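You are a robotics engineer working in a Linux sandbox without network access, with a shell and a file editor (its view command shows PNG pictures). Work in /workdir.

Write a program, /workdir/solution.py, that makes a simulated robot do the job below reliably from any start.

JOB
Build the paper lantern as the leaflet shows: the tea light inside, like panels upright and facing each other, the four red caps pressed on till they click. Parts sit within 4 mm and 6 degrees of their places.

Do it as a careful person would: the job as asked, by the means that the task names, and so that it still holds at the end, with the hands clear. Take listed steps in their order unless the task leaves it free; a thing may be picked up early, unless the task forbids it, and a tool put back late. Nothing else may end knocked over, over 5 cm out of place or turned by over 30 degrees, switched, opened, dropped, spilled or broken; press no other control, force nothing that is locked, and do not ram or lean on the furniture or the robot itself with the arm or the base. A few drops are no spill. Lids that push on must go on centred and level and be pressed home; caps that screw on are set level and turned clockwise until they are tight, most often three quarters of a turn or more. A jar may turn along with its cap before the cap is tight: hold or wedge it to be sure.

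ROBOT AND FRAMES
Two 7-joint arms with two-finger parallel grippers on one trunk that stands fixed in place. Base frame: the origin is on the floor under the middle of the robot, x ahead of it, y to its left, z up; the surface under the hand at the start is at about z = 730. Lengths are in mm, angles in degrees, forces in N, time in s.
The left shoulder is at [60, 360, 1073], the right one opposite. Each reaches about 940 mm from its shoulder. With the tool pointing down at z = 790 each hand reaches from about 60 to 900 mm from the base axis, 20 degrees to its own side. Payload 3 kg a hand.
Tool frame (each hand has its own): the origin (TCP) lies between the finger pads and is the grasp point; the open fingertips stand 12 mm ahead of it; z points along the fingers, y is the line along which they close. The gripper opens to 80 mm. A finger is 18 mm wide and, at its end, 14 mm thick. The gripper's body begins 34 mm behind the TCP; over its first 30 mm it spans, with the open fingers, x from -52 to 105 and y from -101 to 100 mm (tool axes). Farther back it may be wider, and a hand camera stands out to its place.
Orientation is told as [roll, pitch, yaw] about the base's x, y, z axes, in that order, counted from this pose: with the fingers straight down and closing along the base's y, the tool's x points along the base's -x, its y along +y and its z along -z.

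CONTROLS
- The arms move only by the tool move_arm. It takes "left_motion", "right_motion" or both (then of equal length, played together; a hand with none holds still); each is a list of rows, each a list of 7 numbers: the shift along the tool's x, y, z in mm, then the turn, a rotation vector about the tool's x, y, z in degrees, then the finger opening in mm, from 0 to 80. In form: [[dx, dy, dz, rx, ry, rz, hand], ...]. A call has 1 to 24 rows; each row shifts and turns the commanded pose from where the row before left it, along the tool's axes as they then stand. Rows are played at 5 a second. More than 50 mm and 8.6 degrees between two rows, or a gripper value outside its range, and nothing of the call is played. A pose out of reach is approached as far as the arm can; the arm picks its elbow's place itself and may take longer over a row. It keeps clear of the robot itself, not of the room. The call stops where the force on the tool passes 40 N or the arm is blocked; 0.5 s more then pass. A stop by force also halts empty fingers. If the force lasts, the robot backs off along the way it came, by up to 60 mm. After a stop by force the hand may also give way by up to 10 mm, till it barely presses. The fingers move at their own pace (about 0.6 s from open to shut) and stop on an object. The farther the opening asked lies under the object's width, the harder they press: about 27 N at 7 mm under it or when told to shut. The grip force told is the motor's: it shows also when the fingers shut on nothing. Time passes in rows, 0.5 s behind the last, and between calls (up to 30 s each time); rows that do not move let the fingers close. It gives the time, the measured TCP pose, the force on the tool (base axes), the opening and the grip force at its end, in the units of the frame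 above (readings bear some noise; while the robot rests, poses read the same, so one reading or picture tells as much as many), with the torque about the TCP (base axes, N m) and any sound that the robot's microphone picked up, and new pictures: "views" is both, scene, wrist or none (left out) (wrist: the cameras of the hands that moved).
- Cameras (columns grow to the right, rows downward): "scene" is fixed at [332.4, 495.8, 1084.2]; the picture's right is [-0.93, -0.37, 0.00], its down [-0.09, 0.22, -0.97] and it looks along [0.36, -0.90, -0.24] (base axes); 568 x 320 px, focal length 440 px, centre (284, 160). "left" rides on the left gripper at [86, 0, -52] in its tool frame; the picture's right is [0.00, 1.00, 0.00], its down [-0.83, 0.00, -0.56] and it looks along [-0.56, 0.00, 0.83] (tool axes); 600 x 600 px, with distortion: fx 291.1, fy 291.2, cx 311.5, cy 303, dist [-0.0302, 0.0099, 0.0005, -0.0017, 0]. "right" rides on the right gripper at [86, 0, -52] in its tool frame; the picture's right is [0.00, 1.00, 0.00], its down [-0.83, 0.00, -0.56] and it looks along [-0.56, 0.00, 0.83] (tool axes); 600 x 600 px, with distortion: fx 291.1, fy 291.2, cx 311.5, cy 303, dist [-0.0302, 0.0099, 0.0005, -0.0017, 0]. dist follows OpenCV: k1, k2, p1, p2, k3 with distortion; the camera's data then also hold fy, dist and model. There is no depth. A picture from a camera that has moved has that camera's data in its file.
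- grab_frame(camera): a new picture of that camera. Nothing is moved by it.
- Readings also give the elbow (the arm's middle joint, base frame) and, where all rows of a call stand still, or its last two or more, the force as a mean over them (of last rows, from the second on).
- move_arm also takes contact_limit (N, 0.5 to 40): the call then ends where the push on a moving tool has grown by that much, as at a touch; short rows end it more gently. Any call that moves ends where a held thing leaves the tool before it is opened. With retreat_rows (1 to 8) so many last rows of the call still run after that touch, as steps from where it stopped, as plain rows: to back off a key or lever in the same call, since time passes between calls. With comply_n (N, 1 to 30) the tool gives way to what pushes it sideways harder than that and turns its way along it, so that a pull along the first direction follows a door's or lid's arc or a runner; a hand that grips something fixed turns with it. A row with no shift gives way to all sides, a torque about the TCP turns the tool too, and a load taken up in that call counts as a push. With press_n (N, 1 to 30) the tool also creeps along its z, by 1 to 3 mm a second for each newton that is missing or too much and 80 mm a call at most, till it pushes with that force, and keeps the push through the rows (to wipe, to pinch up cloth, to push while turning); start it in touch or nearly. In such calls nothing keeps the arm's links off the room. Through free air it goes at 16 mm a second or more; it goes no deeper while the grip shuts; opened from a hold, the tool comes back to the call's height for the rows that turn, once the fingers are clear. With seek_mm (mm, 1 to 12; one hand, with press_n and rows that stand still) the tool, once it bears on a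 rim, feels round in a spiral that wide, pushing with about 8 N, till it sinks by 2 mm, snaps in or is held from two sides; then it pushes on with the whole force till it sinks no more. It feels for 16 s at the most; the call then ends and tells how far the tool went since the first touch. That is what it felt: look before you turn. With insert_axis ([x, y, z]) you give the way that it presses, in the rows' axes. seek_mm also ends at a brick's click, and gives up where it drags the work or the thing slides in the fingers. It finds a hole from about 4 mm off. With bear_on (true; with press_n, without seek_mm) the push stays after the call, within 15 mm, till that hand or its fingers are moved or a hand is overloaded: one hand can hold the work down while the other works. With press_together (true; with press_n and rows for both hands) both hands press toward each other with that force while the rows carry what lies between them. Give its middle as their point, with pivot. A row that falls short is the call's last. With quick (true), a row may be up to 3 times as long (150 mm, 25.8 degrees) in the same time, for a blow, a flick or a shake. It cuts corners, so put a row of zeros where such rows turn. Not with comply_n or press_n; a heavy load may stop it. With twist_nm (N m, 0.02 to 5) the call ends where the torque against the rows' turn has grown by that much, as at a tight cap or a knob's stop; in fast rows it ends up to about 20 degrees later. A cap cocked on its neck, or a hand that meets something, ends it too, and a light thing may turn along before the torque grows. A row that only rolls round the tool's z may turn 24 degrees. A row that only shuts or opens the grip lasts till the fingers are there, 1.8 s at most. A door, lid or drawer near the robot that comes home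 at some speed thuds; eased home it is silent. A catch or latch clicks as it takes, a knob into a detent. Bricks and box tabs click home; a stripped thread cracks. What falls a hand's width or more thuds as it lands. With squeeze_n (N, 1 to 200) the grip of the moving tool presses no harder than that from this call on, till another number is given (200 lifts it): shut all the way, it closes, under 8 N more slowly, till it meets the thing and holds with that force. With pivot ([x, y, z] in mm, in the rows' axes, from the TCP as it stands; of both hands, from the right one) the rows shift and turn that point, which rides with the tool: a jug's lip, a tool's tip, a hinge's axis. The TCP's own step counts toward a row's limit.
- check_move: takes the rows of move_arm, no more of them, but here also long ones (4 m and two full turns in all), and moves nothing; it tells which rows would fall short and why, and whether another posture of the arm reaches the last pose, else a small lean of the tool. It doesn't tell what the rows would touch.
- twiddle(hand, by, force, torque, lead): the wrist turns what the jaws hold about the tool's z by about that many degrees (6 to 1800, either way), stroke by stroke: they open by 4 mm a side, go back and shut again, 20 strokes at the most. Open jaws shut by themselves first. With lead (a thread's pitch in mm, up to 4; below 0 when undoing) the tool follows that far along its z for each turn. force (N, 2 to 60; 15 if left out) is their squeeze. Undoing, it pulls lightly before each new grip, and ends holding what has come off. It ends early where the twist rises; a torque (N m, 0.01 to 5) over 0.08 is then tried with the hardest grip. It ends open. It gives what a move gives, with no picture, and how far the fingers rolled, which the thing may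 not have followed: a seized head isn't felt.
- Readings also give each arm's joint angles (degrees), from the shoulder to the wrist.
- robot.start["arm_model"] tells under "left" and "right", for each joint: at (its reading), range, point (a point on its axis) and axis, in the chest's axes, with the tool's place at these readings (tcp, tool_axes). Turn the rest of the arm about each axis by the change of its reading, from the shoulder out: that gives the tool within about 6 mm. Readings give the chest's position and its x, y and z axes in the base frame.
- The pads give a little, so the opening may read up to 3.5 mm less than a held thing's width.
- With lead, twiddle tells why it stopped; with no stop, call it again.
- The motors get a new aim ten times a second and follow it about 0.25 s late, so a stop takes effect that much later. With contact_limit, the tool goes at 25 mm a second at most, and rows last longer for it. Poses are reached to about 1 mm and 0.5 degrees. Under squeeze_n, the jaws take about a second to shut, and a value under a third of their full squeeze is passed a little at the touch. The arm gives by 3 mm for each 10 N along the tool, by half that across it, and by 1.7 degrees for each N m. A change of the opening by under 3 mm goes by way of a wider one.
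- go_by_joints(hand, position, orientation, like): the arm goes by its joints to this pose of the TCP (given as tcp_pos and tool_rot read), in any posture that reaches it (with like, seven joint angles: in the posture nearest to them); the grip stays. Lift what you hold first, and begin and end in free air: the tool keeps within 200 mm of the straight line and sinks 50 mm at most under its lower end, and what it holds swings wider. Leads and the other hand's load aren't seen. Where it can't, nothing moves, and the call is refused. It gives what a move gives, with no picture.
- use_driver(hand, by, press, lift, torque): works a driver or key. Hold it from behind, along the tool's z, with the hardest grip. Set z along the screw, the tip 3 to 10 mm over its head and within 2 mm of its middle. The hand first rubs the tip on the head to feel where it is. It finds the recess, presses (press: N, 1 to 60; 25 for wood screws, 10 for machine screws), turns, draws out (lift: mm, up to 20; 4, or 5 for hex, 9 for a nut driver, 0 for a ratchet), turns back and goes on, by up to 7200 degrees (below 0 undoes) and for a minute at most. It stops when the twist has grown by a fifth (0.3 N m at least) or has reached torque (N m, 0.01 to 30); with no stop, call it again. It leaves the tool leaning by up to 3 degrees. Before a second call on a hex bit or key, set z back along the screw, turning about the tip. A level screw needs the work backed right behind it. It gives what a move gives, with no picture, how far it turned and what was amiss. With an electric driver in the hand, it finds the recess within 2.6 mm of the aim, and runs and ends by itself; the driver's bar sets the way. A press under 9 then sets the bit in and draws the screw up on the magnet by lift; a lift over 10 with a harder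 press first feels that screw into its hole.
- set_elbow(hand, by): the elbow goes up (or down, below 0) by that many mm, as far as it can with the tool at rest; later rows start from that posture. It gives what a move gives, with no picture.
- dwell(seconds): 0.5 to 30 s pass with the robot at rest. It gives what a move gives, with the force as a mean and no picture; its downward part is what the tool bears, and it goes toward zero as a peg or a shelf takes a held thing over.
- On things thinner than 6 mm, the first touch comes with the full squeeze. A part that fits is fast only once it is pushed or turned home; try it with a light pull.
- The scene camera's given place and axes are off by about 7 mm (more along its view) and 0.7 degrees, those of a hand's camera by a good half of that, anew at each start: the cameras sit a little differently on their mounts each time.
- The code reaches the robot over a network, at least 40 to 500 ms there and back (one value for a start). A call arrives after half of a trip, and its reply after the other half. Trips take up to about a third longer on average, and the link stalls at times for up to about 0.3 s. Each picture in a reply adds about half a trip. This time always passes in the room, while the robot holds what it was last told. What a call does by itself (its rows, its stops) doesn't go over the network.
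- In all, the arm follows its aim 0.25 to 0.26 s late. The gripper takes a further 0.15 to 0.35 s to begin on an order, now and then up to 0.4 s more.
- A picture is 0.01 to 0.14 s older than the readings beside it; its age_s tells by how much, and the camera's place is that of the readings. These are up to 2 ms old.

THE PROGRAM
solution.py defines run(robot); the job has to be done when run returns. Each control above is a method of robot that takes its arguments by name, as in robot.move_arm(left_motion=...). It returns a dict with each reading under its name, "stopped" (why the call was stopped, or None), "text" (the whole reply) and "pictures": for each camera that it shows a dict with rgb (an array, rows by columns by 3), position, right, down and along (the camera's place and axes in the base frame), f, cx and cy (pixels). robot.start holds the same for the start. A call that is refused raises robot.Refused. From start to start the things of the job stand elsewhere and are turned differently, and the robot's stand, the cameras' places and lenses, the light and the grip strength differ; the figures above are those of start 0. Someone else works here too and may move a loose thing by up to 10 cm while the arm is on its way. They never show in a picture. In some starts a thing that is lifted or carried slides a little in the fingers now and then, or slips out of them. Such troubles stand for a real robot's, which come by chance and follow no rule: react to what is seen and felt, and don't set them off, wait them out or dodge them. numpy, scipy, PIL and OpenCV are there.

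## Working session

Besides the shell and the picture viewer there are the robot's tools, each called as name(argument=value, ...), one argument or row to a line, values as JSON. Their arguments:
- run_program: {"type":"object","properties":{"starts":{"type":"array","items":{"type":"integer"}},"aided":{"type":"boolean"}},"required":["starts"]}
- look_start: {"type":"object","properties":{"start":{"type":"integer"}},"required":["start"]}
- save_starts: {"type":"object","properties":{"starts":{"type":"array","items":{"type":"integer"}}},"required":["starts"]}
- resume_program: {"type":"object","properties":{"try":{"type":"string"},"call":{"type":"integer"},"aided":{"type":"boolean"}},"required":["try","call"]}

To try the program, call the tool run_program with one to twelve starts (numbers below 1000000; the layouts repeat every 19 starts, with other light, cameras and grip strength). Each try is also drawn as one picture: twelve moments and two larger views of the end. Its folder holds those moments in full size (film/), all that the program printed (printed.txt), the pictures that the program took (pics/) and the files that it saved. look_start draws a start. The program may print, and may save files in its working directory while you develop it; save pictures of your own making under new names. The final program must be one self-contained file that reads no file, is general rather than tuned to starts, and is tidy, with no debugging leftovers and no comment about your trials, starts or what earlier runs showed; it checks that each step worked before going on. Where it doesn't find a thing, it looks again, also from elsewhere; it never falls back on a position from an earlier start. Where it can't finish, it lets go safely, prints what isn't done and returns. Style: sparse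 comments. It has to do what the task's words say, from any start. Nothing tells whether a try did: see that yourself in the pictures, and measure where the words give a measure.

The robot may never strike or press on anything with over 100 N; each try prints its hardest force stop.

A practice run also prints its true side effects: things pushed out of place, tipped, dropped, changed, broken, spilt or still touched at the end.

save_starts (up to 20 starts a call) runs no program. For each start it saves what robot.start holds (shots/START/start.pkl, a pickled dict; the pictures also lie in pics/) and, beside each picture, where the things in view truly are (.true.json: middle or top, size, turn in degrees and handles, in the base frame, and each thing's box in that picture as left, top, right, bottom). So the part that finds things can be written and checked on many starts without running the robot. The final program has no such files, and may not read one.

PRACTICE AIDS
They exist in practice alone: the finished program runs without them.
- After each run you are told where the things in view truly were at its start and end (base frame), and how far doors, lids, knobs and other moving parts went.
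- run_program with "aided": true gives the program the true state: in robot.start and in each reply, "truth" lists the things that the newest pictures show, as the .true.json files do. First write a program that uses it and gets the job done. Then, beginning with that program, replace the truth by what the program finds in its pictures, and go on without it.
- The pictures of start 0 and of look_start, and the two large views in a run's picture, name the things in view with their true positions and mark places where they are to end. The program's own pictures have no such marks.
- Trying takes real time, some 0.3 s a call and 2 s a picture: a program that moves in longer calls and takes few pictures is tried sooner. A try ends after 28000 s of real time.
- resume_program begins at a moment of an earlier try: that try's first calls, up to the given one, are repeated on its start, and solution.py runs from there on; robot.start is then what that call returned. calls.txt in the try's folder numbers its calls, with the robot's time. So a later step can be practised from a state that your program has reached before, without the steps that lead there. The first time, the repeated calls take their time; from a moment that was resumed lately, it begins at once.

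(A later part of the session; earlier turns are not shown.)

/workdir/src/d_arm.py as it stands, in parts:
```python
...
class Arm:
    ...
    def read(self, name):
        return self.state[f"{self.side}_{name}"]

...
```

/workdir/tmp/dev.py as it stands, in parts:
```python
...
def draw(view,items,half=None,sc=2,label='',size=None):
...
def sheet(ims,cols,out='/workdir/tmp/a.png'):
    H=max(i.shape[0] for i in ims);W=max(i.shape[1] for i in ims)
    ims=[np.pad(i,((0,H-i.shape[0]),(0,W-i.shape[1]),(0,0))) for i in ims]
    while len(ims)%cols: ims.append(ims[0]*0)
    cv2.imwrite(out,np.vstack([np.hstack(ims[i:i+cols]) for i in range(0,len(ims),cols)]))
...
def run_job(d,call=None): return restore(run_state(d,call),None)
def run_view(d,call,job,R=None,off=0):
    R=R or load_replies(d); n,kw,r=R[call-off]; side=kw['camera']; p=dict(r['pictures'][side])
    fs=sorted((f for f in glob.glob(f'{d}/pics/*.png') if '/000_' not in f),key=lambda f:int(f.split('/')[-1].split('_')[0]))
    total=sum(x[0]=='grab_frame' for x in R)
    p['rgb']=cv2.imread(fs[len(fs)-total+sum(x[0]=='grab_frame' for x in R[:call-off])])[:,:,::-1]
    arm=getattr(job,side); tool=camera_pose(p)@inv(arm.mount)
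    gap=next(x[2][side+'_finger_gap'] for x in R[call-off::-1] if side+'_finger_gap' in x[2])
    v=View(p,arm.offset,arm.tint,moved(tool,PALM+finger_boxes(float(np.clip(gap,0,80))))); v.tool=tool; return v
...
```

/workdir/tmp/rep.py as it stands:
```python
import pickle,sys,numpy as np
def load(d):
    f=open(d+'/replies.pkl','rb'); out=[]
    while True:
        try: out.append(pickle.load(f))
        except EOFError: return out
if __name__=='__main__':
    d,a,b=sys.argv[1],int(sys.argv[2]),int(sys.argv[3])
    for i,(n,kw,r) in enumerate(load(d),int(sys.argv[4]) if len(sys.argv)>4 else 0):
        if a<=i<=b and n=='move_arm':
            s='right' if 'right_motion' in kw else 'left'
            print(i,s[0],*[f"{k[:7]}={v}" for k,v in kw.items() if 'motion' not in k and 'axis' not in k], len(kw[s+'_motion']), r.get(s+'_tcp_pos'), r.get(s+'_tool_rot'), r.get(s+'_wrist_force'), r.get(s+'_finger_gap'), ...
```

run_program(
  starts=[56,67,68,69,70,71,72,73,74,75,76,77],
)

```text
start 56: the program ran to its end; ended at 3185 s after 1767 calls; force stops 0; side effects: none; picture: runs/040_start56/film.png
truly, at the start (base frame, mm): battery tea light middle [515.0, -187.0, 748.0], turned -17.0 degrees; lantern post middle [647.0, -35.0, 813.0], turned -90.0 degrees; lantern post middle [699.0, -35.0, 813.0], turned -90.0 degrees; lantern post middle [751.0, -35.0, 813.0], turned -90.0 degrees; lantern post middle [803.0, -35.0, 813.0], turned -90.0 degrees; red blossom paper panel middle [631.0, 85.0, 793.0], turned -90.0 degrees; red blossom paper panel middle [747.0, 85.0, 793.0], turned -90.0 degrees; blue wave paper panel middle [689.0, 85.0, 793.0], turned -90.0 degrees; blue wave paper panel middle [805.0, 85.0, 793.0], turned -90.0 degrees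; lantern top frame middle [725.0, -440.0, 755.0], turned -90.0 degrees; red lantern cap middle [655.0, -289.0, 748.0], turned 45.0 degrees; red lantern cap middle [809.0, -73.0, 748.0], turned -10.0 degrees; red lantern cap middle [585.0, -309.0, 748.0], turned 22.0 degrees; red lantern cap middle [668.0, -80.0, 748.0], turned -109.0 degrees
truly, at the end (base frame, mm): lantern post middle [740.0, -82.0, 749.0], turned 159.0 degrees; lantern post middle [686.0, -125.0, 819.0], turned -12.0 degrees; lantern post middle [719.0, -239.0, 813.0], turned -105.0 degrees; lantern post middle [663.0, -227.0, 822.0], turned 78.0 degrees; red blossom paper panel middle [674.0, -176.0, 820.0], turned -103.0 degrees; red blossom paper panel middle [825.0, -198.0, 760.0], turned -50.0 degrees; blue wave paper panel middle [629.0, 85.0, 793.0], turned -90.0 degrees; blue wave paper panel middle [806.0, 86.0, 793.0], turned -90.0 degrees; lantern top frame middle [724.0, -439.0, 755.0], turned -90.0 degrees; red lantern cap middle [654.0, -288.0, 748.0], turned 45.0 degrees; red lantern cap middle [609.0, -160.0, 748.0], turned -85.0 degrees; red lantern cap middle [584.0, -308.0, 748.0], turned 22.0 degrees; red lantern cap middle [667.0, -81.0, 748.0], turned -110.0 degrees
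DROP blossom panel 15 16
the blossom panel slipped out of the fingers
the wave panel did not go in
the wave panel is not where it was put
the wave panel did not go in
the base is not where it was
the base is not where it was
the wave panel did not go in
the wave panel did not go in
the wave panel did not go in
the wave panel did not go in
Giving up: the wave panel did not go in
Not done: the wave panels, the top frame, the caps

start 67: the program ran to its end; ended at 1555 s after 977 calls; force stops 0; side effects: none; picture: runs/040_start67/film.png
truly, at the start (base frame, mm): battery tea light middle [492.0, -13.0, 753.0], turned -41.0 degrees; lantern post middle [597.0, -35.0, 813.0], turned -90.0 degrees; lantern post middle [649.0, -35.0, 813.0], turned -90.0 degrees; lantern post middle [701.0, -35.0, 813.0], turned -90.0 degrees; lantern post middle [753.0, -35.0, 813.0], turned -90.0 degrees; red blossom paper panel middle [581.0, 85.0, 793.0], turned -90.0 degrees; red blossom paper panel middle [697.0, 85.0, 793.0], turned -90.0 degrees; blue wave paper panel middle [639.0, 85.0, 793.0], turned -90.0 degrees; blue wave paper panel middle [755.0, 85.0, 793.0], turned -90.0 degrees; lantern top frame middle [675.0, -440.0, 755.0], turned -90.0 degrees; red lantern cap middle [761.0, -291.0, 748.0], turned 157.0 degrees; red lantern cap middle [469.0, -125.0, 739.0], turned 47.0 degrees; red lantern cap middle [536.0, -163.0, 748.0], turned -40.0 degrees; red lantern cap middle [584.0, -357.0, 748.0], turned -60.0 degrees; lantern base middle [705.0, -180.0, 755.0], turned -90.0 degrees
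truly, at the end (base frame, mm): lantern post middle [653.0, -128.0, 819.0], turned 0.0 degrees; lantern post middle [757.0, -128.0, 819.0], turned -90.0 degrees; lantern post middle [653.0, -232.0, 819.0], turned -90.0 degrees; lantern post middle [757.0, -232.0, 819.0], turned -90.0 degrees; red blossom paper panel middle [756.0, -179.0, 819.0], turned -90.0 degrees; red blossom paper panel middle [653.0, -179.0, 819.0], turned -90.0 degrees; blue wave paper panel middle [705.0, -231.0, 819.0], turned -180.0 degrees; blue wave paper panel middle [705.0, -128.0, 819.0], turned 0.0 degrees; lantern top frame middle [705.0, -179.0, 879.0], turned 0.0 degrees; red lantern cap middle [653.0, -232.0, 893.0], turned 97.0 degrees; red lantern cap middle [653.0, -128.0, 893.0], turned 34.0 degrees; red lantern cap middle [757.0, -232.0, 893.0], turned -42.0 degrees; red lantern cap middle [757.0, -128.0, 893.0], turned -46.0 degrees
the tea light is not where it was
DROP blossom panel 14 16
the blossom panel slipped out of the fingers
the blossom panel did not go in
the blossom panel is not where it was put
The lantern is built.

start 68: the program ran to its end; ended at 1008 s after 718 calls; force stops 0; side effects: none; picture: runs/040_start68/film.png
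truly, at the start (base frame, mm): battery tea light middle [560.0, -235.0, 757.0], turned 31.0 degrees; lantern post middle [596.0, -35.0, 813.0], turned -90.0 degrees; lantern post middle [648.0, -35.0, 813.0], turned -90.0 degrees; lantern post middle [700.0, -35.0, 813.0], turned -90.0 degrees; lantern post middle [752.0, -35.0, 813.0], turned -90.0 degrees; red blossom paper panel middle [581.0, 85.0, 793.0], turned -90.0 degrees; red blossom paper panel middle [697.0, 85.0, 793.0], turned -90.0 degrees; blue wave paper panel middle [639.0, 85.0, 793.0], turned -90.0 degrees; blue wave paper panel middle [755.0, 85.0, 793.0], turned -90.0 degrees; lantern top frame middle [675.0, -440.0, 755.0], turned -90.0 degrees; red lantern cap middle [596.0, -164.0, 748.0], turned -32.0 degrees; red lantern cap middle [584.0, -480.0, 748.0], turned 26.0 degrees; red lantern cap middle [538.0, -375.0, 748.0], turned -145.0 degrees; red lantern cap middle [768.0, -360.0, 748.0], turned -125.0 degrees; lantern base middle [704.0, -180.0, 755.0], turned -90.0 degrees; lantern board middle [772.0, -180.0, 744.0], turned -90.0 degrees
truly, at the end (base frame, mm): battery tea light middle [704.0, -180.0, 783.0], turned 37.0 degrees; lantern post middle [653.0, -128.0, 819.0], turned 0.0 degrees; lantern post middle [757.0, -128.0, 819.0], turned -90.0 degrees; lantern post middle [653.0, -232.0, 819.0], turned -90.0 degrees; lantern post middle [757.0, -232.0, 819.0], turned -90.0 degrees; red blossom paper panel middle [757.0, -180.0, 819.0], turned -90.0 degrees; red blossom paper panel middle [653.0, -180.0, 819.0], turned -90.0 degrees; blue wave paper panel middle [705.0, -232.0, 819.0], turned -180.0 degrees; blue wave paper panel middle [706.0, -128.0, 819.0], turned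 0.0 degrees; lantern top frame middle [705.0, -181.0, 879.0], turned 0.0 degrees; red lantern cap middle [757.0, -128.0, 893.0], turned -16.0 degrees; red lantern cap middle [757.0, -232.0, 893.0], turned 40.0 degrees; red lantern cap middle [653.0, -128.0, 893.0], turned -131.0 degrees; red lantern cap middle [653.0, -232.0, 893.0], turned 173.0 degrees
the post slipped out of the fingers
DROP blossom panel 2 15
the blossom panel slipped out of the fingers
the cap slipped out of the fingers
the cap does not sit right
The lantern is built.

start 69: the program ran to its end; ended at 1415 s after 1089 calls; force stops 0; side effects: none; picture: runs/040_start69/film.png
truly, at the start (base frame, mm): battery tea light middle [537.0, -39.0, 752.0], turned -2.0 degrees; lantern post middle [647.0, -85.0, 813.0], turned -90.0 degrees; lantern post middle [699.0, -85.0, 813.0], turned -90.0 degrees; lantern post middle [751.0, -85.0, 813.0], turned -90.0 degrees; lantern post middle [803.0, -85.0, 813.0], turned -90.0 degrees; red blossom paper panel middle [631.0, 35.0, 793.0], turned -90.0 degrees; red blossom paper panel middle [747.0, 35.0, 793.0], turned -90.0 degrees; blue wave paper panel middle [689.0, 35.0, 793.0], turned -90.0 degrees; blue wave paper panel middle [805.0, 35.0, 793.0], turned -90.0 degrees; lantern top frame middle [725.0, -490.0, 755.0], turned -90.0 degrees; red lantern cap middle [619.0, -419.0, 748.0], turned 175.0 degrees; red lantern cap middle [583.0, -392.0, 748.0], turned 33.0 degrees; red lantern cap middle [850.0, -353.0, 748.0], turned -46.0 degrees; red lantern cap middle [815.0, -530.0, 748.0], turned 102.0 degrees; lantern base middle [755.0, -230.0, 755.0], turned -90.0 degrees; lantern board middle [822.0, -230.0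, 744.0], turned -90.0 degrees
truly, at the end (base frame, mm): battery tea light middle [755.0, -231.0, 783.0], turned -17.0 degrees; lantern post middle [703.0, -178.0, 819.0], turned 0.0 degrees; lantern post middle [807.0, -178.0, 819.0], turned -90.0 degrees; lantern post middle [703.0, -282.0, 819.0], turned -90.0 degrees; lantern post middle [807.0, -282.0, 819.0], turned -90.0 degrees; red blossom paper panel middle [807.0, -230.0, 819.0], turned -90.0 degrees; red blossom paper panel middle [703.0, -230.0, 819.0], turned -90.0 degrees; blue wave paper panel middle [756.0, -282.0, 819.0], turned 180.0 degrees; blue wave paper panel middle [755.0, -178.0, 819.0], turned 180.0 degrees; lantern top frame middle [755.0, -229.0, 879.0], turned 0.0 degrees; red lantern cap middle [807.0, -178.0, 893.0], turned -157.0 degrees; red lantern cap middle [703.0, -282.0, 893.0], turned 32.0 degrees; red lantern cap middle [807.0, -282.0, 893.0], turned -51.0 degrees; red lantern cap middle [703.0, -178.0, 893.0], turned 131.0 degrees
DROP blossom panel 10 15
the blossom panel slipped out of the fingers
the blossom panel was not found
the wave panel is not where it was
The lantern is built.

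start 70: the program ran to its end; ended at 726 s after 526 calls; force stops 0; side effects: none; picture: runs/040_start70/film.png
truly, at the start (base frame, mm): battery tea light middle [513.0, 114.0, 757.0], turned -114.0 degrees; lantern post middle [597.0, -35.0, 813.0], turned -90.0 degrees; lantern post middle [649.0, -35.0, 813.0], turned -90.0 degrees; lantern post middle [701.0, -35.0, 813.0], turned -90.0 degrees; lantern post middle [753.0, -35.0, 813.0], turned -90.0 degrees; red blossom paper panel middle [581.0, 85.0, 793.0], turned -90.0 degrees; red blossom paper panel middle [697.0, 85.0, 793.0], turned -90.0 degrees; blue wave paper panel middle [639.0, 85.0, 793.0], turned -90.0 degrees; blue wave paper panel middle [755.0, 85.0, 793.0], turned -90.0 degrees; lantern top frame middle [675.0, -440.0, 755.0], turned -90.0 degrees; red lantern cap middle [519.0, -184.0, 748.0], turned 44.0 degrees; red lantern cap middle [445.0, -197.0, 739.0], turned 168.0 degrees; red lantern cap middle [638.0, -283.0, 748.0], turned 121.0 degrees; red lantern cap middle [514.0, -269.0, 748.0], turned 152.0 degrees; lantern base middle [705.0, -180.0, 755.0], turned -90.0 degrees; lantern board middle [772.0, -180.0, 744.0], turned -90.0 degrees
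truly, at the end (base frame, mm): battery tea light middle [704.0, -180.0, 783.0], turned -118.0 degrees; lantern post middle [653.0, -128.0, 819.0], turned 0.0 degrees; lantern post middle [757.0, -128.0, 819.0], turned -90.0 degrees; lantern post middle [653.0, -232.0, 819.0], turned -90.0 degrees; lantern post middle [757.0, -232.0, 819.0], turned -90.0 degrees; red blossom paper panel middle [757.0, -180.0, 819.0], turned -90.0 degrees; red blossom paper panel middle [653.0, -180.0, 819.0], turned -90.0 degrees; blue wave paper panel middle [705.0, -232.0, 819.0], turned -180.0 degrees; blue wave paper panel middle [705.0, -128.0, 819.0], turned -1.0 degrees; lantern top frame middle [705.0, -179.0, 879.0], turned 0.0 degrees; red lantern cap middle [757.0, -128.0, 893.0], turned 29.0 degrees; red lantern cap middle [653.0, -128.0, 893.0], turned 155.0 degrees; red lantern cap middle [653.0, -232.0, 893.0], turned 45.0 degrees; red lantern cap middle [757.0, -232.0, 893.0], turned 153.0 degrees
DROP blossom panel 14 16
the blossom panel slipped out of the fingers
The lantern is built.

start 71: the program ran to its end; ended at 731 s after 522 calls; force stops 0; side effects: none; picture: runs/040_start71/film.png
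truly, at the start (base frame, mm): battery tea light middle [411.0, -31.0, 748.0], turned -77.0 degrees; lantern post middle [597.0, -35.0, 813.0], turned -90.0 degrees; lantern post middle [649.0, -35.0, 813.0], turned -90.0 degrees; lantern post middle [701.0, -35.0, 813.0], turned -90.0 degrees; lantern post middle [753.0, -35.0, 813.0], turned -90.0 degrees; red blossom paper panel middle [581.0, 85.0, 793.0], turned -90.0 degrees; red blossom paper panel middle [697.0, 85.0, 793.0], turned -90.0 degrees; blue wave paper panel middle [639.0, 85.0, 793.0], turned -90.0 degrees; blue wave paper panel middle [755.0, 85.0, 793.0], turned -90.0 degrees; lantern top frame middle [675.0, -440.0, 755.0], turned -90.0 degrees; red lantern cap middle [715.0, -346.0, 748.0], turned 156.0 degrees; red lantern cap middle [519.0, -126.0, 748.0], turned -81.0 degrees; red lantern cap middle [552.0, -96.0, 748.0], turned 172.0 degrees; red lantern cap middle [590.0, -118.0, 748.0], turned 17.0 degrees; lantern base middle [705.0, -180.0, 755.0], turned -90.0 degrees; lantern board middle [772.0, -180.0, 744.0], turned -90.0 degrees
truly, at the end (base frame, mm): battery tea light middle [704.0, -180.0, 783.0], turned -98.0 degrees; lantern post middle [653.0, -128.0, 819.0], turned 0.0 degrees; lantern post middle [757.0, -128.0, 819.0], turned -90.0 degrees; lantern post middle [653.0, -232.0, 819.0], turned -89.0 degrees; lantern post middle [757.0, -232.0, 819.0], turned -90.0 degrees; red blossom paper panel middle [757.0, -180.0, 819.0], turned -90.0 degrees; red blossom paper panel middle [653.0, -180.0, 819.0], turned -90.0 degrees; blue wave paper panel middle [705.0, -232.0, 819.0], turned 180.0 degrees; blue wave paper panel middle [705.0, -128.0, 819.0], turned 0.0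 degrees; lantern top frame middle [705.0, -180.0, 879.0], turned 0.0 degrees; red lantern cap middle [653.0, -232.0, 893.0], turned 116.0 degrees; red lantern cap middle [653.0, -128.0, 893.0], turned -98.0 degrees; red lantern cap middle [757.0, -232.0, 893.0], turned 156.0 degrees; red lantern cap middle [757.0, -128.0, 893.0], turned 31.0 degrees
DROP post 4 15
the post slipped out of the fingers
The lantern is built.

start 72: the program ran to its end; ended at 965 s after 557 calls; force stops 0; side effects: none; picture: runs/040_start72/film.png
truly, at the start (base frame, mm): battery tea light middle [687.0, -324.0, 757.0], turned 60.0 degrees; lantern post middle [597.0, -35.0, 813.0], turned -90.0 degrees; lantern post middle [649.0, -35.0, 813.0], turned -90.0 degrees; lantern post middle [701.0, -35.0, 813.0], turned -90.0 degrees; lantern post middle [753.0, -35.0, 813.0], turned -90.0 degrees; red blossom paper panel middle [581.0, 85.0, 793.0], turned -90.0 degrees; red blossom paper panel middle [697.0, 85.0, 793.0], turned -90.0 degrees; blue wave paper panel middle [639.0, 85.0, 793.0], turned -90.0 degrees; blue wave paper panel middle [755.0, 85.0, 793.0], turned -90.0 degrees; lantern top frame middle [675.0, -440.0, 755.0], turned -90.0 degrees; red lantern cap middle [596.0, -265.0, 748.0], turned -179.0 degrees; red lantern cap middle [788.0, -441.0, 748.0], turned 10.0 degrees; red lantern cap middle [815.0, -126.0, 748.0], turned 23.0 degrees; red lantern cap middle [582.0, -109.0, 748.0], turned -177.0 degrees; lantern base middle [705.0, -180.0, 755.0], turned -90.0 degrees; lantern board middle [772.0, -180.0, 744.0], turned -90.0 degrees
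truly, at the end (base frame, mm): lantern post middle [653.0, -127.0, 819.0], turned 0.0 degrees; lantern post middle [757.0, -128.0, 819.0], turned -90.0 degrees; lantern post middle [653.0, -231.0, 819.0], turned -90.0 degrees; lantern post middle [757.0, -232.0, 819.0], turned -90.0 degrees; red blossom paper panel middle [757.0, -179.0, 819.0], turned -90.0 degrees; red blossom paper panel middle [653.0, -179.0, 819.0], turned -90.0 degrees; blue wave paper panel middle [706.0, -231.0, 819.0], turned 180.0 degrees; blue wave paper panel middle [705.0, -127.0, 819.0], turned 0.0 degrees; lantern top frame middle [705.0, -179.0, 879.0], turned 0.0 degrees; red lantern cap middle [757.0, -232.0, 893.0], turned 121.0 degrees; red lantern cap middle [653.0, -231.0, 893.0], turned 38.0 degrees; red lantern cap middle [653.0, -127.0, 893.0], turned 41.0 degrees; red lantern cap middle [757.0, -128.0, 893.0], turned -162.0 degrees
DROP tea light 4 10
the tea light slipped out of the fingers
The lantern is built.

start 73: the program ran to its end; ended at 1313 s after 696 calls; force stops 0; side effects: none; picture: runs/040_start73/film.png
truly, at the start (base frame, mm): battery tea light middle [520.0, -352.0, 757.0], turned -7.0 degrees; lantern post middle [597.0, -135.0, 813.0], turned -90.0 degrees; lantern post middle [649.0, -135.0, 813.0], turned -90.0 degrees; lantern post middle [701.0, -135.0, 813.0], turned -90.0 degrees; lantern post middle [753.0, -135.0, 813.0], turned -90.0 degrees; red blossom paper panel middle [581.0, -15.0, 793.0], turned -90.0 degrees; red blossom paper panel middle [697.0, -15.0, 793.0], turned -90.0 degrees; blue wave paper panel middle [639.0, -15.0, 793.0], turned -90.0 degrees; blue wave paper panel middle [755.0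, -15.0, 793.0], turned -90.0 degrees; lantern top frame middle [675.0, -540.0, 755.0], turned -90.0 degrees; red lantern cap middle [577.0, -532.0, 748.0], turned -90.0 degrees; red lantern cap middle [518.0, -437.0, 748.0], turned 136.0 degrees; red lantern cap middle [673.0, -183.0, 748.0], turned 154.0 degrees; red lantern cap middle [751.0, -449.0, 748.0], turned -46.0 degrees; lantern base middle [705.0, -280.0, 755.0], turned -90.0 degrees
truly, at the end (base frame, mm): battery tea light middle [704.0, -280.0, 783.0], turned -8.0 degrees; lantern post middle [653.0, -228.0, 819.0], turned 0.0 degrees; lantern post middle [757.0, -332.0, 819.0], turned -90.0 degrees; lantern post middle [757.0, -228.0, 819.0], turned -90.0 degrees; lantern post middle [653.0, -332.0, 819.0], turned -90.0 degrees; red blossom paper panel middle [756.0, -279.0, 819.0], turned -90.0 degrees; red blossom paper panel middle [653.0, -279.0, 819.0], turned -90.0 degrees; blue wave paper panel middle [705.0, -228.0, 819.0], turned 180.0 degrees; blue wave paper panel middle [705.0, -332.0, 819.0], turned 180.0 degrees; lantern top frame middle [705.0, -279.0, 879.0], turned 0.0 degrees; red lantern cap middle [653.0, -228.0, 893.0], turned -61.0 degrees; red lantern cap middle [757.0, -228.0, 893.0], turned 167.0 degrees; red lantern cap middle [653.0, -332.0, 893.0], turned 67.0 degrees; red lantern cap middle [757.0, -332.0, 893.0], turned -1.0 degrees
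DROP blossom panel 8 16
the blossom panel slipped out of the fingers
the blossom panel was not found
the blossom panel was not found
the blossom panel was not found
The lantern is built.

start 74: the program ran to its end; ended at 853 s after 572 calls; force stops 0; side effects: none; picture: runs/040_start74/film.png
truly, at the start (base frame, mm): battery tea light middle [790.0, -379.0, 757.0], turned -106.0 degrees; lantern post middle [597.0, -35.0, 813.0], turned -90.0 degrees; lantern post middle [649.0, -35.0, 813.0], turned -90.0 degrees; lantern post middle [701.0, -35.0, 813.0], turned -90.0 degrees; lantern post middle [753.0, -35.0, 813.0], turned -90.0 degrees; red blossom paper panel middle [581.0, 85.0, 793.0], turned -90.0 degrees; red blossom paper panel middle [697.0, 85.0, 793.0], turned -90.0 degrees; blue wave paper panel middle [639.0, 85.0, 793.0], turned -90.0 degrees; blue wave paper panel middle [755.0, 85.0, 793.0], turned -90.0 degrees; lantern top frame middle [675.0, -440.0, 755.0], turned -90.0 degrees; red lantern cap middle [796.0, -68.0, 748.0], turned -33.0 degrees; red lantern cap middle [569.0, -87.0, 748.0], turned 48.0 degrees; red lantern cap middle [491.0, -153.0, 739.0], turned -92.0 degrees; red lantern cap middle [445.0, -222.0, 739.0], turned -134.0 degrees; lantern base middle [705.0, -180.0, 755.0], turned -90.0 degrees; lantern board middle [772.0, -180.0, 744.0], turned -90.0 degrees
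truly, at the end (base frame, mm): lantern post middle [653.0, -128.0, 819.0], turned 0.0 degrees; lantern post middle [757.0, -128.0, 819.0], turned -90.0 degrees; lantern post middle [653.0, -232.0, 819.0], turned -90.0 degrees; lantern post middle [757.0, -232.0, 819.0], turned -90.0 degrees; red blossom paper panel middle [757.0, -179.0, 819.0], turned -90.0 degrees; red blossom paper panel middle [653.0, -180.0, 819.0], turned -90.0 degrees; blue wave paper panel middle [705.0, -231.0, 819.0], turned -180.0 degrees; blue wave paper panel middle [705.0, -128.0, 819.0], turned 0.0 degrees; lantern top frame middle [705.0, -180.0, 879.0], turned 0.0 degrees; red lantern cap middle [757.0, -128.0, 893.0], turned -14.0 degrees; red lantern cap middle [653.0, -232.0, 893.0], turned 111.0 degrees; red lantern cap middle [757.0, -232.0, 893.0], turned -77.0 degrees; red lantern cap middle [653.0, -128.0, 893.0], turned -140.0 degrees
DROP post 2 9
the post slipped out of the fingers
The lantern is built.

start 75: the program ran to its end; ended at 863 s after 616 calls; force stops 0; side effects: none; picture: runs/040_start75/film.png
truly, at the start (base frame, mm): battery tea light middle [515.0, -187.0, 748.0], turned -17.0 degrees; lantern post middle [647.0, -35.0, 813.0], turned -90.0 degrees; lantern post middle [699.0, -35.0, 813.0], turned -90.0 degrees; lantern post middle [751.0, -35.0, 813.0], turned -90.0 degrees; lantern post middle [803.0, -35.0, 813.0], turned -90.0 degrees; red blossom paper panel middle [631.0, 85.0, 793.0], turned -90.0 degrees; red blossom paper panel middle [747.0, 85.0, 793.0], turned -90.0 degrees; blue wave paper panel middle [689.0, 85.0, 793.0], turned -90.0 degrees; blue wave paper panel middle [805.0, 85.0, 793.0],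 turned -90.0 degrees; lantern top frame middle [725.0, -440.0, 755.0], turned -90.0 degrees; red lantern cap middle [655.0, -289.0, 748.0], turned 45.0 degrees; red lantern cap middle [585.0, -309.0, 748.0], turned 22.0 degrees; red lantern cap middle [668.0, -80.0, 748.0], turned -109.0 degrees; lantern base middle [755.0, -180.0, 755.0], turned -90.0 degrees
truly, at the end (base frame, mm): battery tea light middle [755.0, -180.0, 783.0], turned -22.0 degrees; lantern post middle [807.0, -128.0, 819.0], turned -89.0 degrees; lantern post middle [703.0, -127.0, 819.0], turned 0.0 degrees; lantern post middle [807.0, -232.0, 819.0], turned -90.0 degrees; lantern post middle [703.0, -232.0, 819.0], turned 90.0 degrees; red blossom paper panel middle [703.0, -179.0, 819.0], turned -90.0 degrees; red blossom paper panel middle [807.0, -180.0, 819.0], turned -90.0 degrees; blue wave paper panel middle [754.0, -232.0, 819.0], turned -180.0 degrees; blue wave paper panel middle [755.0, -128.0, 819.0], turned 180.0 degrees; lantern top frame middle [755.0, -180.0, 879.0], turned 0.0 degrees; red lantern cap middle [807.0, -128.0, 893.0], turned 46.0 degrees; red lantern cap middle [703.0, -127.0, 893.0], turned 79.0 degrees; red lantern cap middle [807.0, -232.0, 893.0], turned 36.0 degrees; red lantern cap middle [703.0, -232.0, 893.0], turned -176.0 degrees
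DROP post 10 16
the post slipped out of the fingers
The lantern is built.

start 76: the program ran to its end; ended at 1094 s after 606 calls; force stops 0; side effects: none; picture: runs/040_start76/film.png
truly, at the start (base frame, mm): battery tea light middle [579.0, -303.0, 757.0], turned 91.0 degrees; lantern post middle [647.0, -135.0, 813.0], turned -90.0 degrees; lantern post middle [699.0, -135.0, 813.0], turned -90.0 degrees; lantern post middle [751.0, -135.0, 813.0], turned -90.0 degrees; lantern post middle [803.0, -135.0, 813.0], turned -90.0 degrees; red blossom paper panel middle [631.0, -15.0, 793.0], turned -90.0 degrees; red blossom paper panel middle [747.0, -15.0, 793.0], turned -90.0 degrees; blue wave paper panel middle [689.0, -15.0, 793.0], turned -90.0 degrees; blue wave paper panel middle [805.0, -15.0, 793.0], turned -90.0 degrees; lantern top frame middle [725.0, -540.0, 755.0], turned -90.0 degrees; red lantern cap middle [717.0, -178.0, 748.0], turned -175.0 degrees; red lantern cap middle [817.0, -530.0, 748.0], turned 94.0 degrees; red lantern cap middle [758.0, -441.0, 748.0], turned 87.0 degrees; red lantern cap middle [620.0, -544.0, 748.0], turned -68.0 degrees; lantern base middle [755.0, -280.0, 755.0], turned -90.0 degrees
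truly, at the end (base frame, mm): battery tea light middle [755.0, -279.0, 783.0], turned 71.0 degrees; lantern post middle [703.0, -228.0, 819.0], turned -90.0 degrees; lantern post middle [807.0, -332.0, 819.0], turned -90.0 degrees; lantern post middle [807.0, -228.0, 819.0], turned -90.0 degrees; lantern post middle [703.0, -332.0, 819.0], turned -90.0 degrees; red blossom paper panel middle [807.0, -280.0, 819.0], turned -90.0 degrees; red blossom paper panel middle [703.0, -280.0, 819.0], turned -90.0 degrees; blue wave paper panel middle [756.0, -332.0, 819.0], turned 180.0 degrees; blue wave paper panel middle [755.0, -227.0, 819.0], turned -180.0 degrees; lantern top frame middle [755.0, -280.0, 879.0], turned 0.0 degrees; red lantern cap middle [807.0, -228.0, 893.0], turned 116.0 degrees; red lantern cap middle [807.0, -332.0, 893.0], turned 111.0 degrees; red lantern cap middle [703.0, -332.0, 893.0], turned 30.0 degrees; red lantern cap middle [703.0, -228.0, 893.0], turned -32.0 degrees
the tea light is not where it was
DROP cap 14 19
the cap slipped out of the fingers
The lantern is built.

start 77: the program ran to its end; ended at 927 s after 572 calls; force stops 0; side effects: none; picture: runs/040_start77/film.png
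truly, at the start (base frame, mm): battery tea light middle [518.0, -354.0, 757.0], turned 106.0 degrees; lantern post middle [596.0, -35.0, 813.0], turned -90.0 degrees; lantern post middle [648.0, -35.0, 813.0], turned -90.0 degrees; lantern post middle [700.0, -35.0, 813.0], turned -90.0 degrees; lantern post middle [752.0, -35.0, 813.0], turned -90.0 degrees; red blossom paper panel middle [581.0, 85.0, 793.0], turned -90.0 degrees; red blossom paper panel middle [697.0, 85.0, 793.0], turned -90.0 degrees; blue wave paper panel middle [639.0, 85.0, 793.0], turned -90.0 degrees; blue wave paper panel middle [755.0, 85.0, 793.0], turned -90.0 degrees; lantern top frame middle [675.0, -440.0, 755.0], turned -90.0 degrees; red lantern cap middle [577.0, -223.0, 748.0], turned 44.0 degrees; red lantern cap middle [443.0, -157.0, 739.0], turned 17.0 degrees; red lantern cap middle [597.0, -168.0, 748.0], turned -22.0 degrees; red lantern cap middle [594.0, -349.0, 748.0], turned 144.0 degrees; lantern base middle [704.0, -180.0, 755.0], turned -90.0 degrees; lantern board middle [772.0, -180.0, 744.0], turned -90.0 degrees
truly, at the end (base frame, mm): battery tea light middle [704.0, -180.0, 783.0], turned 120.0 degrees; lantern post middle [653.0, -128.0, 819.0], turned 1.0 degrees; lantern post middle [756.0, -128.0, 819.0], turned -90.0 degrees; lantern post middle [652.0, -232.0, 819.0], turned -90.0 degrees; lantern post middle [757.0, -232.0, 819.0], turned -90.0 degrees; red blossom paper panel middle [756.0, -179.0, 819.0], turned -90.0 degrees; red blossom paper panel middle [652.0, -180.0, 819.0], turned -90.0 degrees; blue wave paper panel middle [704.0, -232.0, 819.0], turned -180.0 degrees; blue wave paper panel middle [705.0, -127.0, 819.0], turned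 0.0 degrees; lantern top frame middle [704.0, -179.0, 879.0], turned 0.0 degrees; red lantern cap middle [756.0, -128.0, 893.0], turned 65.0 degrees; red lantern cap middle [653.0, -128.0, 893.0], turned -28.0 degrees; red lantern cap middle [652.0, -232.0, 893.0], turned -9.0 degrees; red lantern cap middle [757.0, -232.0, 893.0], turned 163.0 degrees
DROP top frame 14 20
the top frame slipped out of the fingers
The lantern is built.
```

```bash
cd /workdir && cat tmp/story.py && grep -n "DROP\|TROUBLE" runs/040_start56/log.txt | cut -c1-120
```

```text
import sys,re
d=sys.argv[1]; a=int(sys.argv[2]) if len(sys.argv)>2 else 0; b=int(sys.argv[3]) if len(sys.argv)>3 else 10**9
L=open('/workdir/runs/'+d+'/log.txt').read().splitlines(); last=None
for l in L:
    w=l.split()
    if not w[0].isdigit() or not a<=int(w[0])<=b: continue
    if ' search ' in l: last=re.sub(r' \[\[.*','',l); continue
    if re.search('TROUBLE|DROP|PICK|SHOVE|DRAG|PRY|pushed|dragged|leant|passed its|LEFT'+(('|'+sys.argv[4]) if len(sys.argv)>4 else ''),l):
        if last: print(re.sub(r' \d+s ',' ',last)); last=None
        print(re.sub(r'(?<=\d)\.\d+(?=[ )])','',re.sub(r' \d+s ',' ',l))[:150] if re.search('PICK|SHOVE|DRAG|pushed|dragged',l) else re.sub(r' \d+s ',' ',l)[:150])
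119:284 514s DROP blossom panel 15 16
120:285 519s TROUBLE the blossom panel slipped out of the fingers
211:524 963s TROUBLE the wave panel did not go in
292:753 1402s TROUBLE the wave panel did not go in
308:819 1520s TROUBLE the base is not where it was
324:884 1635s TROUBLE the base is not where it was
392:1083 1984s TROUBLE the wave panel did not go in
469:1302 2382s TROUBLE the wave panel did not go in
530:1485 2707s TROUBLE the wave panel did not go in
630:1700 3071s TROUBLE the wave panel did not go in
```

View /workdir/runs/040_start56/film.png

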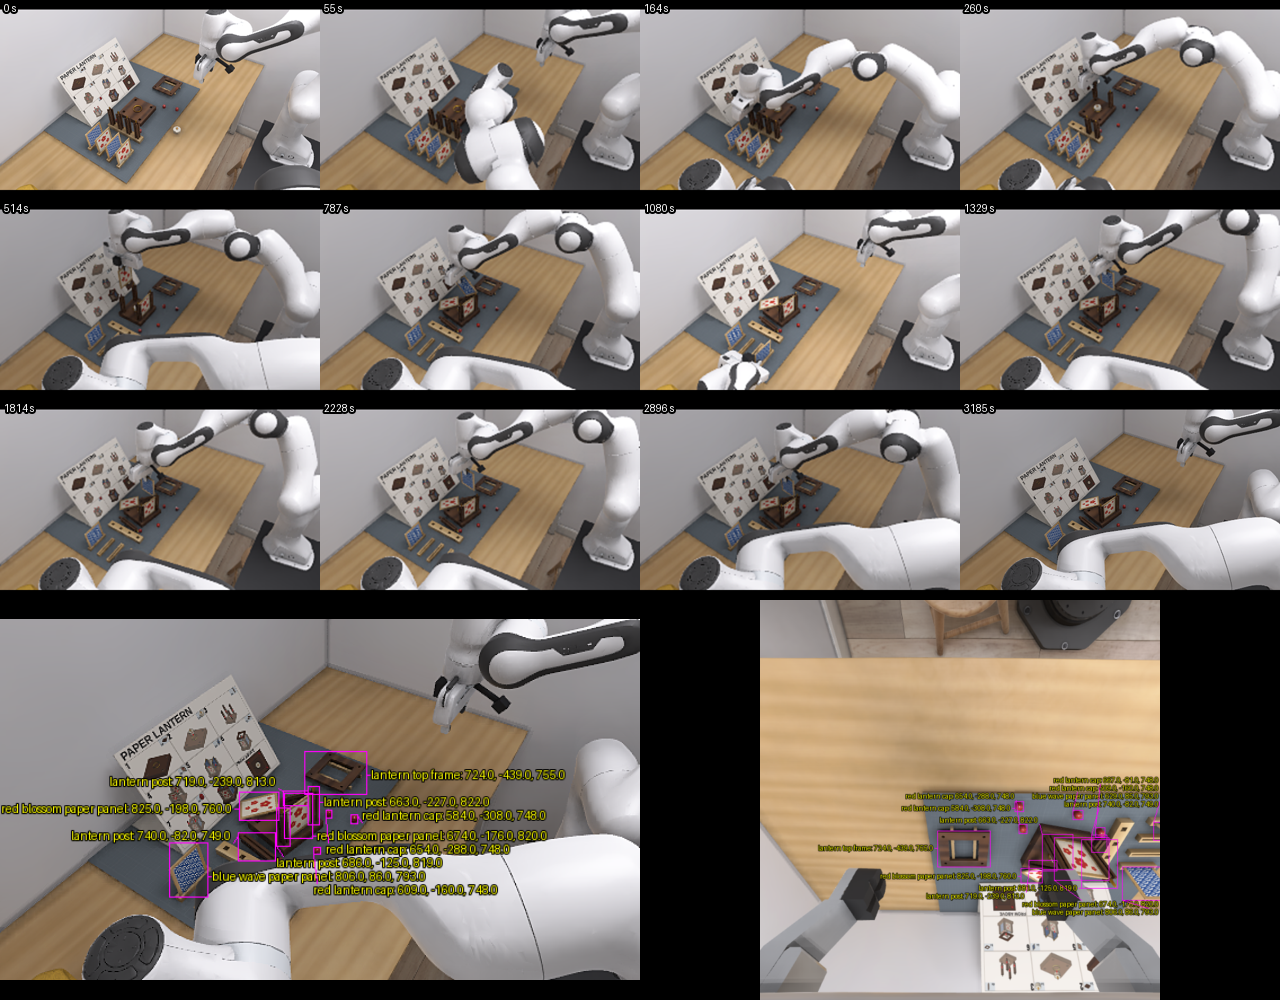

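```bash
cd /workdir && sed -n 117,175p runs/040_start56/log.txt | cut -c1-190; ls runs/040_start56/film runs/040_start56/check*
```

```text
271 492s refit blossom panel (0.7 -0.2 -0.3 1.5 -0.0 -0.0) 0.91
281 508s gripped 3.40 [-2.30 0.70 0.70]
284 514s DROP blossom panel 15 16
285 519s TROUBLE the blossom panel slipped out of the fingers
294 532s search blossom panel (803.0 -174.7 950.5) (0.0 0.0 1.0) 0.33 [[0.33 1] [0.32 179] [0.32 53] [0.31 127] [0.31 111]]
294 532s cover -0.08
306 550s search blossom panel (809.0 -177.8 819.7) (-0.1 -0.0 1.0) 0.71 [[0.71 176] [0.71 4] [0.48 172] [0.48 8] [0.46 169]]
306 550s cover 0.26
306 550s search blossom panel (809.1 -189.1 815.6) (0.1 -1.0 -0.0) 0.67 [[0.67 91] [0.67 89] [0.58 93] [0.57 87] [0.56 170]]
306 550s cover 0.28
306 550s search blossom panel (915.9 317.6 773.4) (-0.1 -0.1 1.0) 0.09 [[0.10 102] [0.10 78] [0.09 174] [0.09 174] [0.09 172]]
306 550s cover 0.84
306 550s search blossom panel (802.6 -193.4 828.3) (0.0 -0.3 1.0) 0.38 [[0.38 15] [0.37 165] [0.30 145] [0.30 35]]
306 550s cover 0.22
315 578s search blossom panel (809.8 -180.4 818.5) (-0.0 0.0 1.0) 0.74 [[0.74 177] [0.74 3] [0.36 160] [0.36 77] [0.36 20]]
315 578s cover -0.00
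315 578s top 0.88 0.03
316 578s PICK blossom panel right 6.11 (807.5 -180.3 864.9 -0.2 -2.9 89.2) 17 (807.1 -178.8 865.3 0.0 -0.0 89.8)
319 587s refit blossom panel (0.8 4.1 -0.1 0.2 -0.2 0.3) 0.77
328 602s gripped 3.70 [-3.90 -0.20 0.90]
337 618s base seen 0.69 40
337 618s hold blossom panel (3.1 -0.0 -0.8 -0.1 0.3 0.1) 0.86 0.86 3.40
348 631s aligned (0.0 0.6 113.2 0.1 -0.1 -0.1) [-0.40 0.10 0.20]
349 634s sunk (-0.1 0.1 92.2 0.1 -0.1 -0.1) [0.10 -0.30 -0.30]
351 642s sunk (0.5 -0.4 0.1 -0.0 0.1 -0.1) [0.00 1.50 4.70]
356 651s refit blossom panel (-1.4 0.4 -1.2 0.1 -1.7 0.4) 0.89
356 651s LEFT blossom panel (0.5 -0.2 -1.2 -1.7 -0.1 0.4) True
357 651s PICK wave panel right 2.29 (690.7 85.7 839.2 0.2 1.4 89.3) 17 (754.7 -230.8 865.3 0.0 -0.0 0.2)
360 656s refit wave panel (-0.0 -0.1 -0.2 1.0 0.1 0.2) 0.86
371 673s gripped 3.30 [-0.30 0.40 -0.30]
374 680s untwist left [-132.70 53.80 130.50 147.80 -39.20 77.40 22.70]
377 684s   reply: left hand out of reach, approached as far as the arm can: row 1
384 700s base seen 0.81 45
384 700s hold wave panel (-0.1 0.1 -1.9 0.0 0.3 0.1) 0.86 0.86 3.30
388 706s aligned (0.3 -0.2 113.1 -0.0 -0.3 -0.4) [0.10 0.20 -0.20]
389 709s sunk (-0.8 0.6 101.6 -0.0 0.0 -0.4) [-0.60 0.40 2.00]
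390 710s   reply: stopped in row 4 (right hand): the force on the tool changed by as much as was asked; the commanded pose now lies on the row's line, as far along as the tool got
392 715s sunk (0.1 0.9 94.2 -0.0 0.3 -0.4) [0.70 -0.60 3.70]
393 716s   reply: stopped in row 3 (right hand): the force on the tool changed by as much as was asked; the commanded pose now lies on the row's line, as far along as the tool got
395 720s sunk (1.7 0.8 91.3 0.1 0.3 -0.4) [1.50 0.60 4.60]
396 722s   reply: stopped in row 3 (right hand): the force on the tool changed by as much as was asked; the commanded pose now lies on the row's line, as far along as the tool got
398 726s sunk (3.7 1.4 88.2 -0.0 0.3 -0.4) [1.50 -0.10 4.60]
399 728s   reply: stopped in row 3 (right hand): the force on the tool changed by as much as was asked; the commanded pose now lies on the row's line, as far along as the tool got
401 732s sunk (5.4 0.8 86.1 0.1 0.2 -0.4) [2.10 -0.40 4.10]
402 733s   reply: stopped in row 3 (right hand): the force on the tool changed by as much as was asked; the commanded pose now lies on the row's line, as far along as the tool got
404 738s sunk (6.9 1.0 82.8 0.1 0.6 -0.4) [1.50 -0.70 4.20]
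405 739s   reply: stopped in row 3 (right hand): the force on the tool changed by as much as was asked; the commanded pose now lies on the row's line, as far along as the tool got
407 743s sunk (8.7 0.6 79.1 0.1 0.3 -0.4) [2.50 0.10 3.60]
408 745s   reply: stopped in row 6 (right hand): the force on the tool changed by as much as was asked; the commanded pose now lies on the row's line, as far along as the tool got
410 750s sunk (10.4 0.3 61.8 0.1 1.0 -0.6) [2.90 -0.80 4.60]
417 764s base seen 0.34 65
417 764s hold wave panel (1.0 -0.6 -0.4 -0.4 0.1 0.1) 0.38 0.38 3.40
424 775s aligned (0.2 0.3 113.2 -0.0 0.1 0.3) [0.30 0.80 -0.20]
425 778s sunk (0.4 0.2 92.7 -0.0 0.1 0.4) [-0.10 -0.30 0.60]
426 779s   reply: stopped in row 5 (right hand): the force on the tool changed by as much as was asked; the commanded pose now lies on the row's line, as far along as the tool got
428 784s sunk (0.4 -0.3 81.3 -0.1 0.8 0.5) [0.00 0.40 4.30]
429 785s   reply: stopped in row 5 (right hand): the force on the tool changed by as much as was asked; the commanded pose now lies on the row's line, as far along as the tool got
431 790s sunk (2.7 0.6 67.1 -0.0 0.7 0.6) [3.70 -0.60 4.00]
432 791s   reply: stopped in row 4 (right hand): the force on the tool changed by as much as was asked; the commanded pose now lies on the row's line, as far along as the tool got
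runs/040_start56/check_0042.pkl
runs/040_start56/check_0073.pkl
runs/040_start56/check_0103.pkl
runs/040_start56/check_0123.pkl
runs/040_start56/check_0147.pkl
runs/040_start56/check_0172.pkl
runs/040_start56/check_0195.pkl
runs/040_start56/check_0232.pkl
runs/040_start56/check_0264.pkl
runs/040_start56/check_0285.pkl
runs/040_start56/check_0356.pkl
runs/040_start56/check_0545.pkl
runs/040_start56/check_0600.pkl
runs/040_start56/check_0789.pkl
runs/040_start56/check_0854.pkl
runs/040_start56/check_0920.pkl
runs/040_start56/check_1139.pkl
runs/040_start56/check_1345.pkl
runs/040_start56/check_1558.pkl

runs/040_start56/film:
00_0s.png
01_55s.png
02_164s.png
03_260s.png
04_514s.png
05_787s.png
06_1080s.png
07_1329s.png
08_1814s.png
09_2228s.png
10_2896s.png
11_3185s.png
```

```bash
cd /workdir && cat > tmp/t39.py <<'EOF'
exec(open('/workdir/tmp/dev.py').read())
d='runs/040_start56'; R=load_replies(d); job=run_job(d,356)
calls=[c for c in range(305,420) if R[c][0]=='grab_frame']; print(calls)
ims=[]
for c in [int(a) for a in sys.argv[1:]]:
    v=run_view(d,c,job,R); items=[(p.shape,p.pose) for p in job.posts]+[(job.base.shape,job.base.pose)]
    ims.append(draw(v,items,size=520,label=str(c)))
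if ims: sheet(ims,3)
EOF
python3 tmp/t39.py
```

```text
[306, 309, 312, 315, 319, 334, 335, 356, 360, 381, 382, 414, 415]
```

```bash
cd /workdir && python3 tmp/t39.py 309 315 335 356 381 382
```

```text
[306, 309, 312, 315, 319, 334, 335, 356, 360, 381, 382, 414, 415]
```

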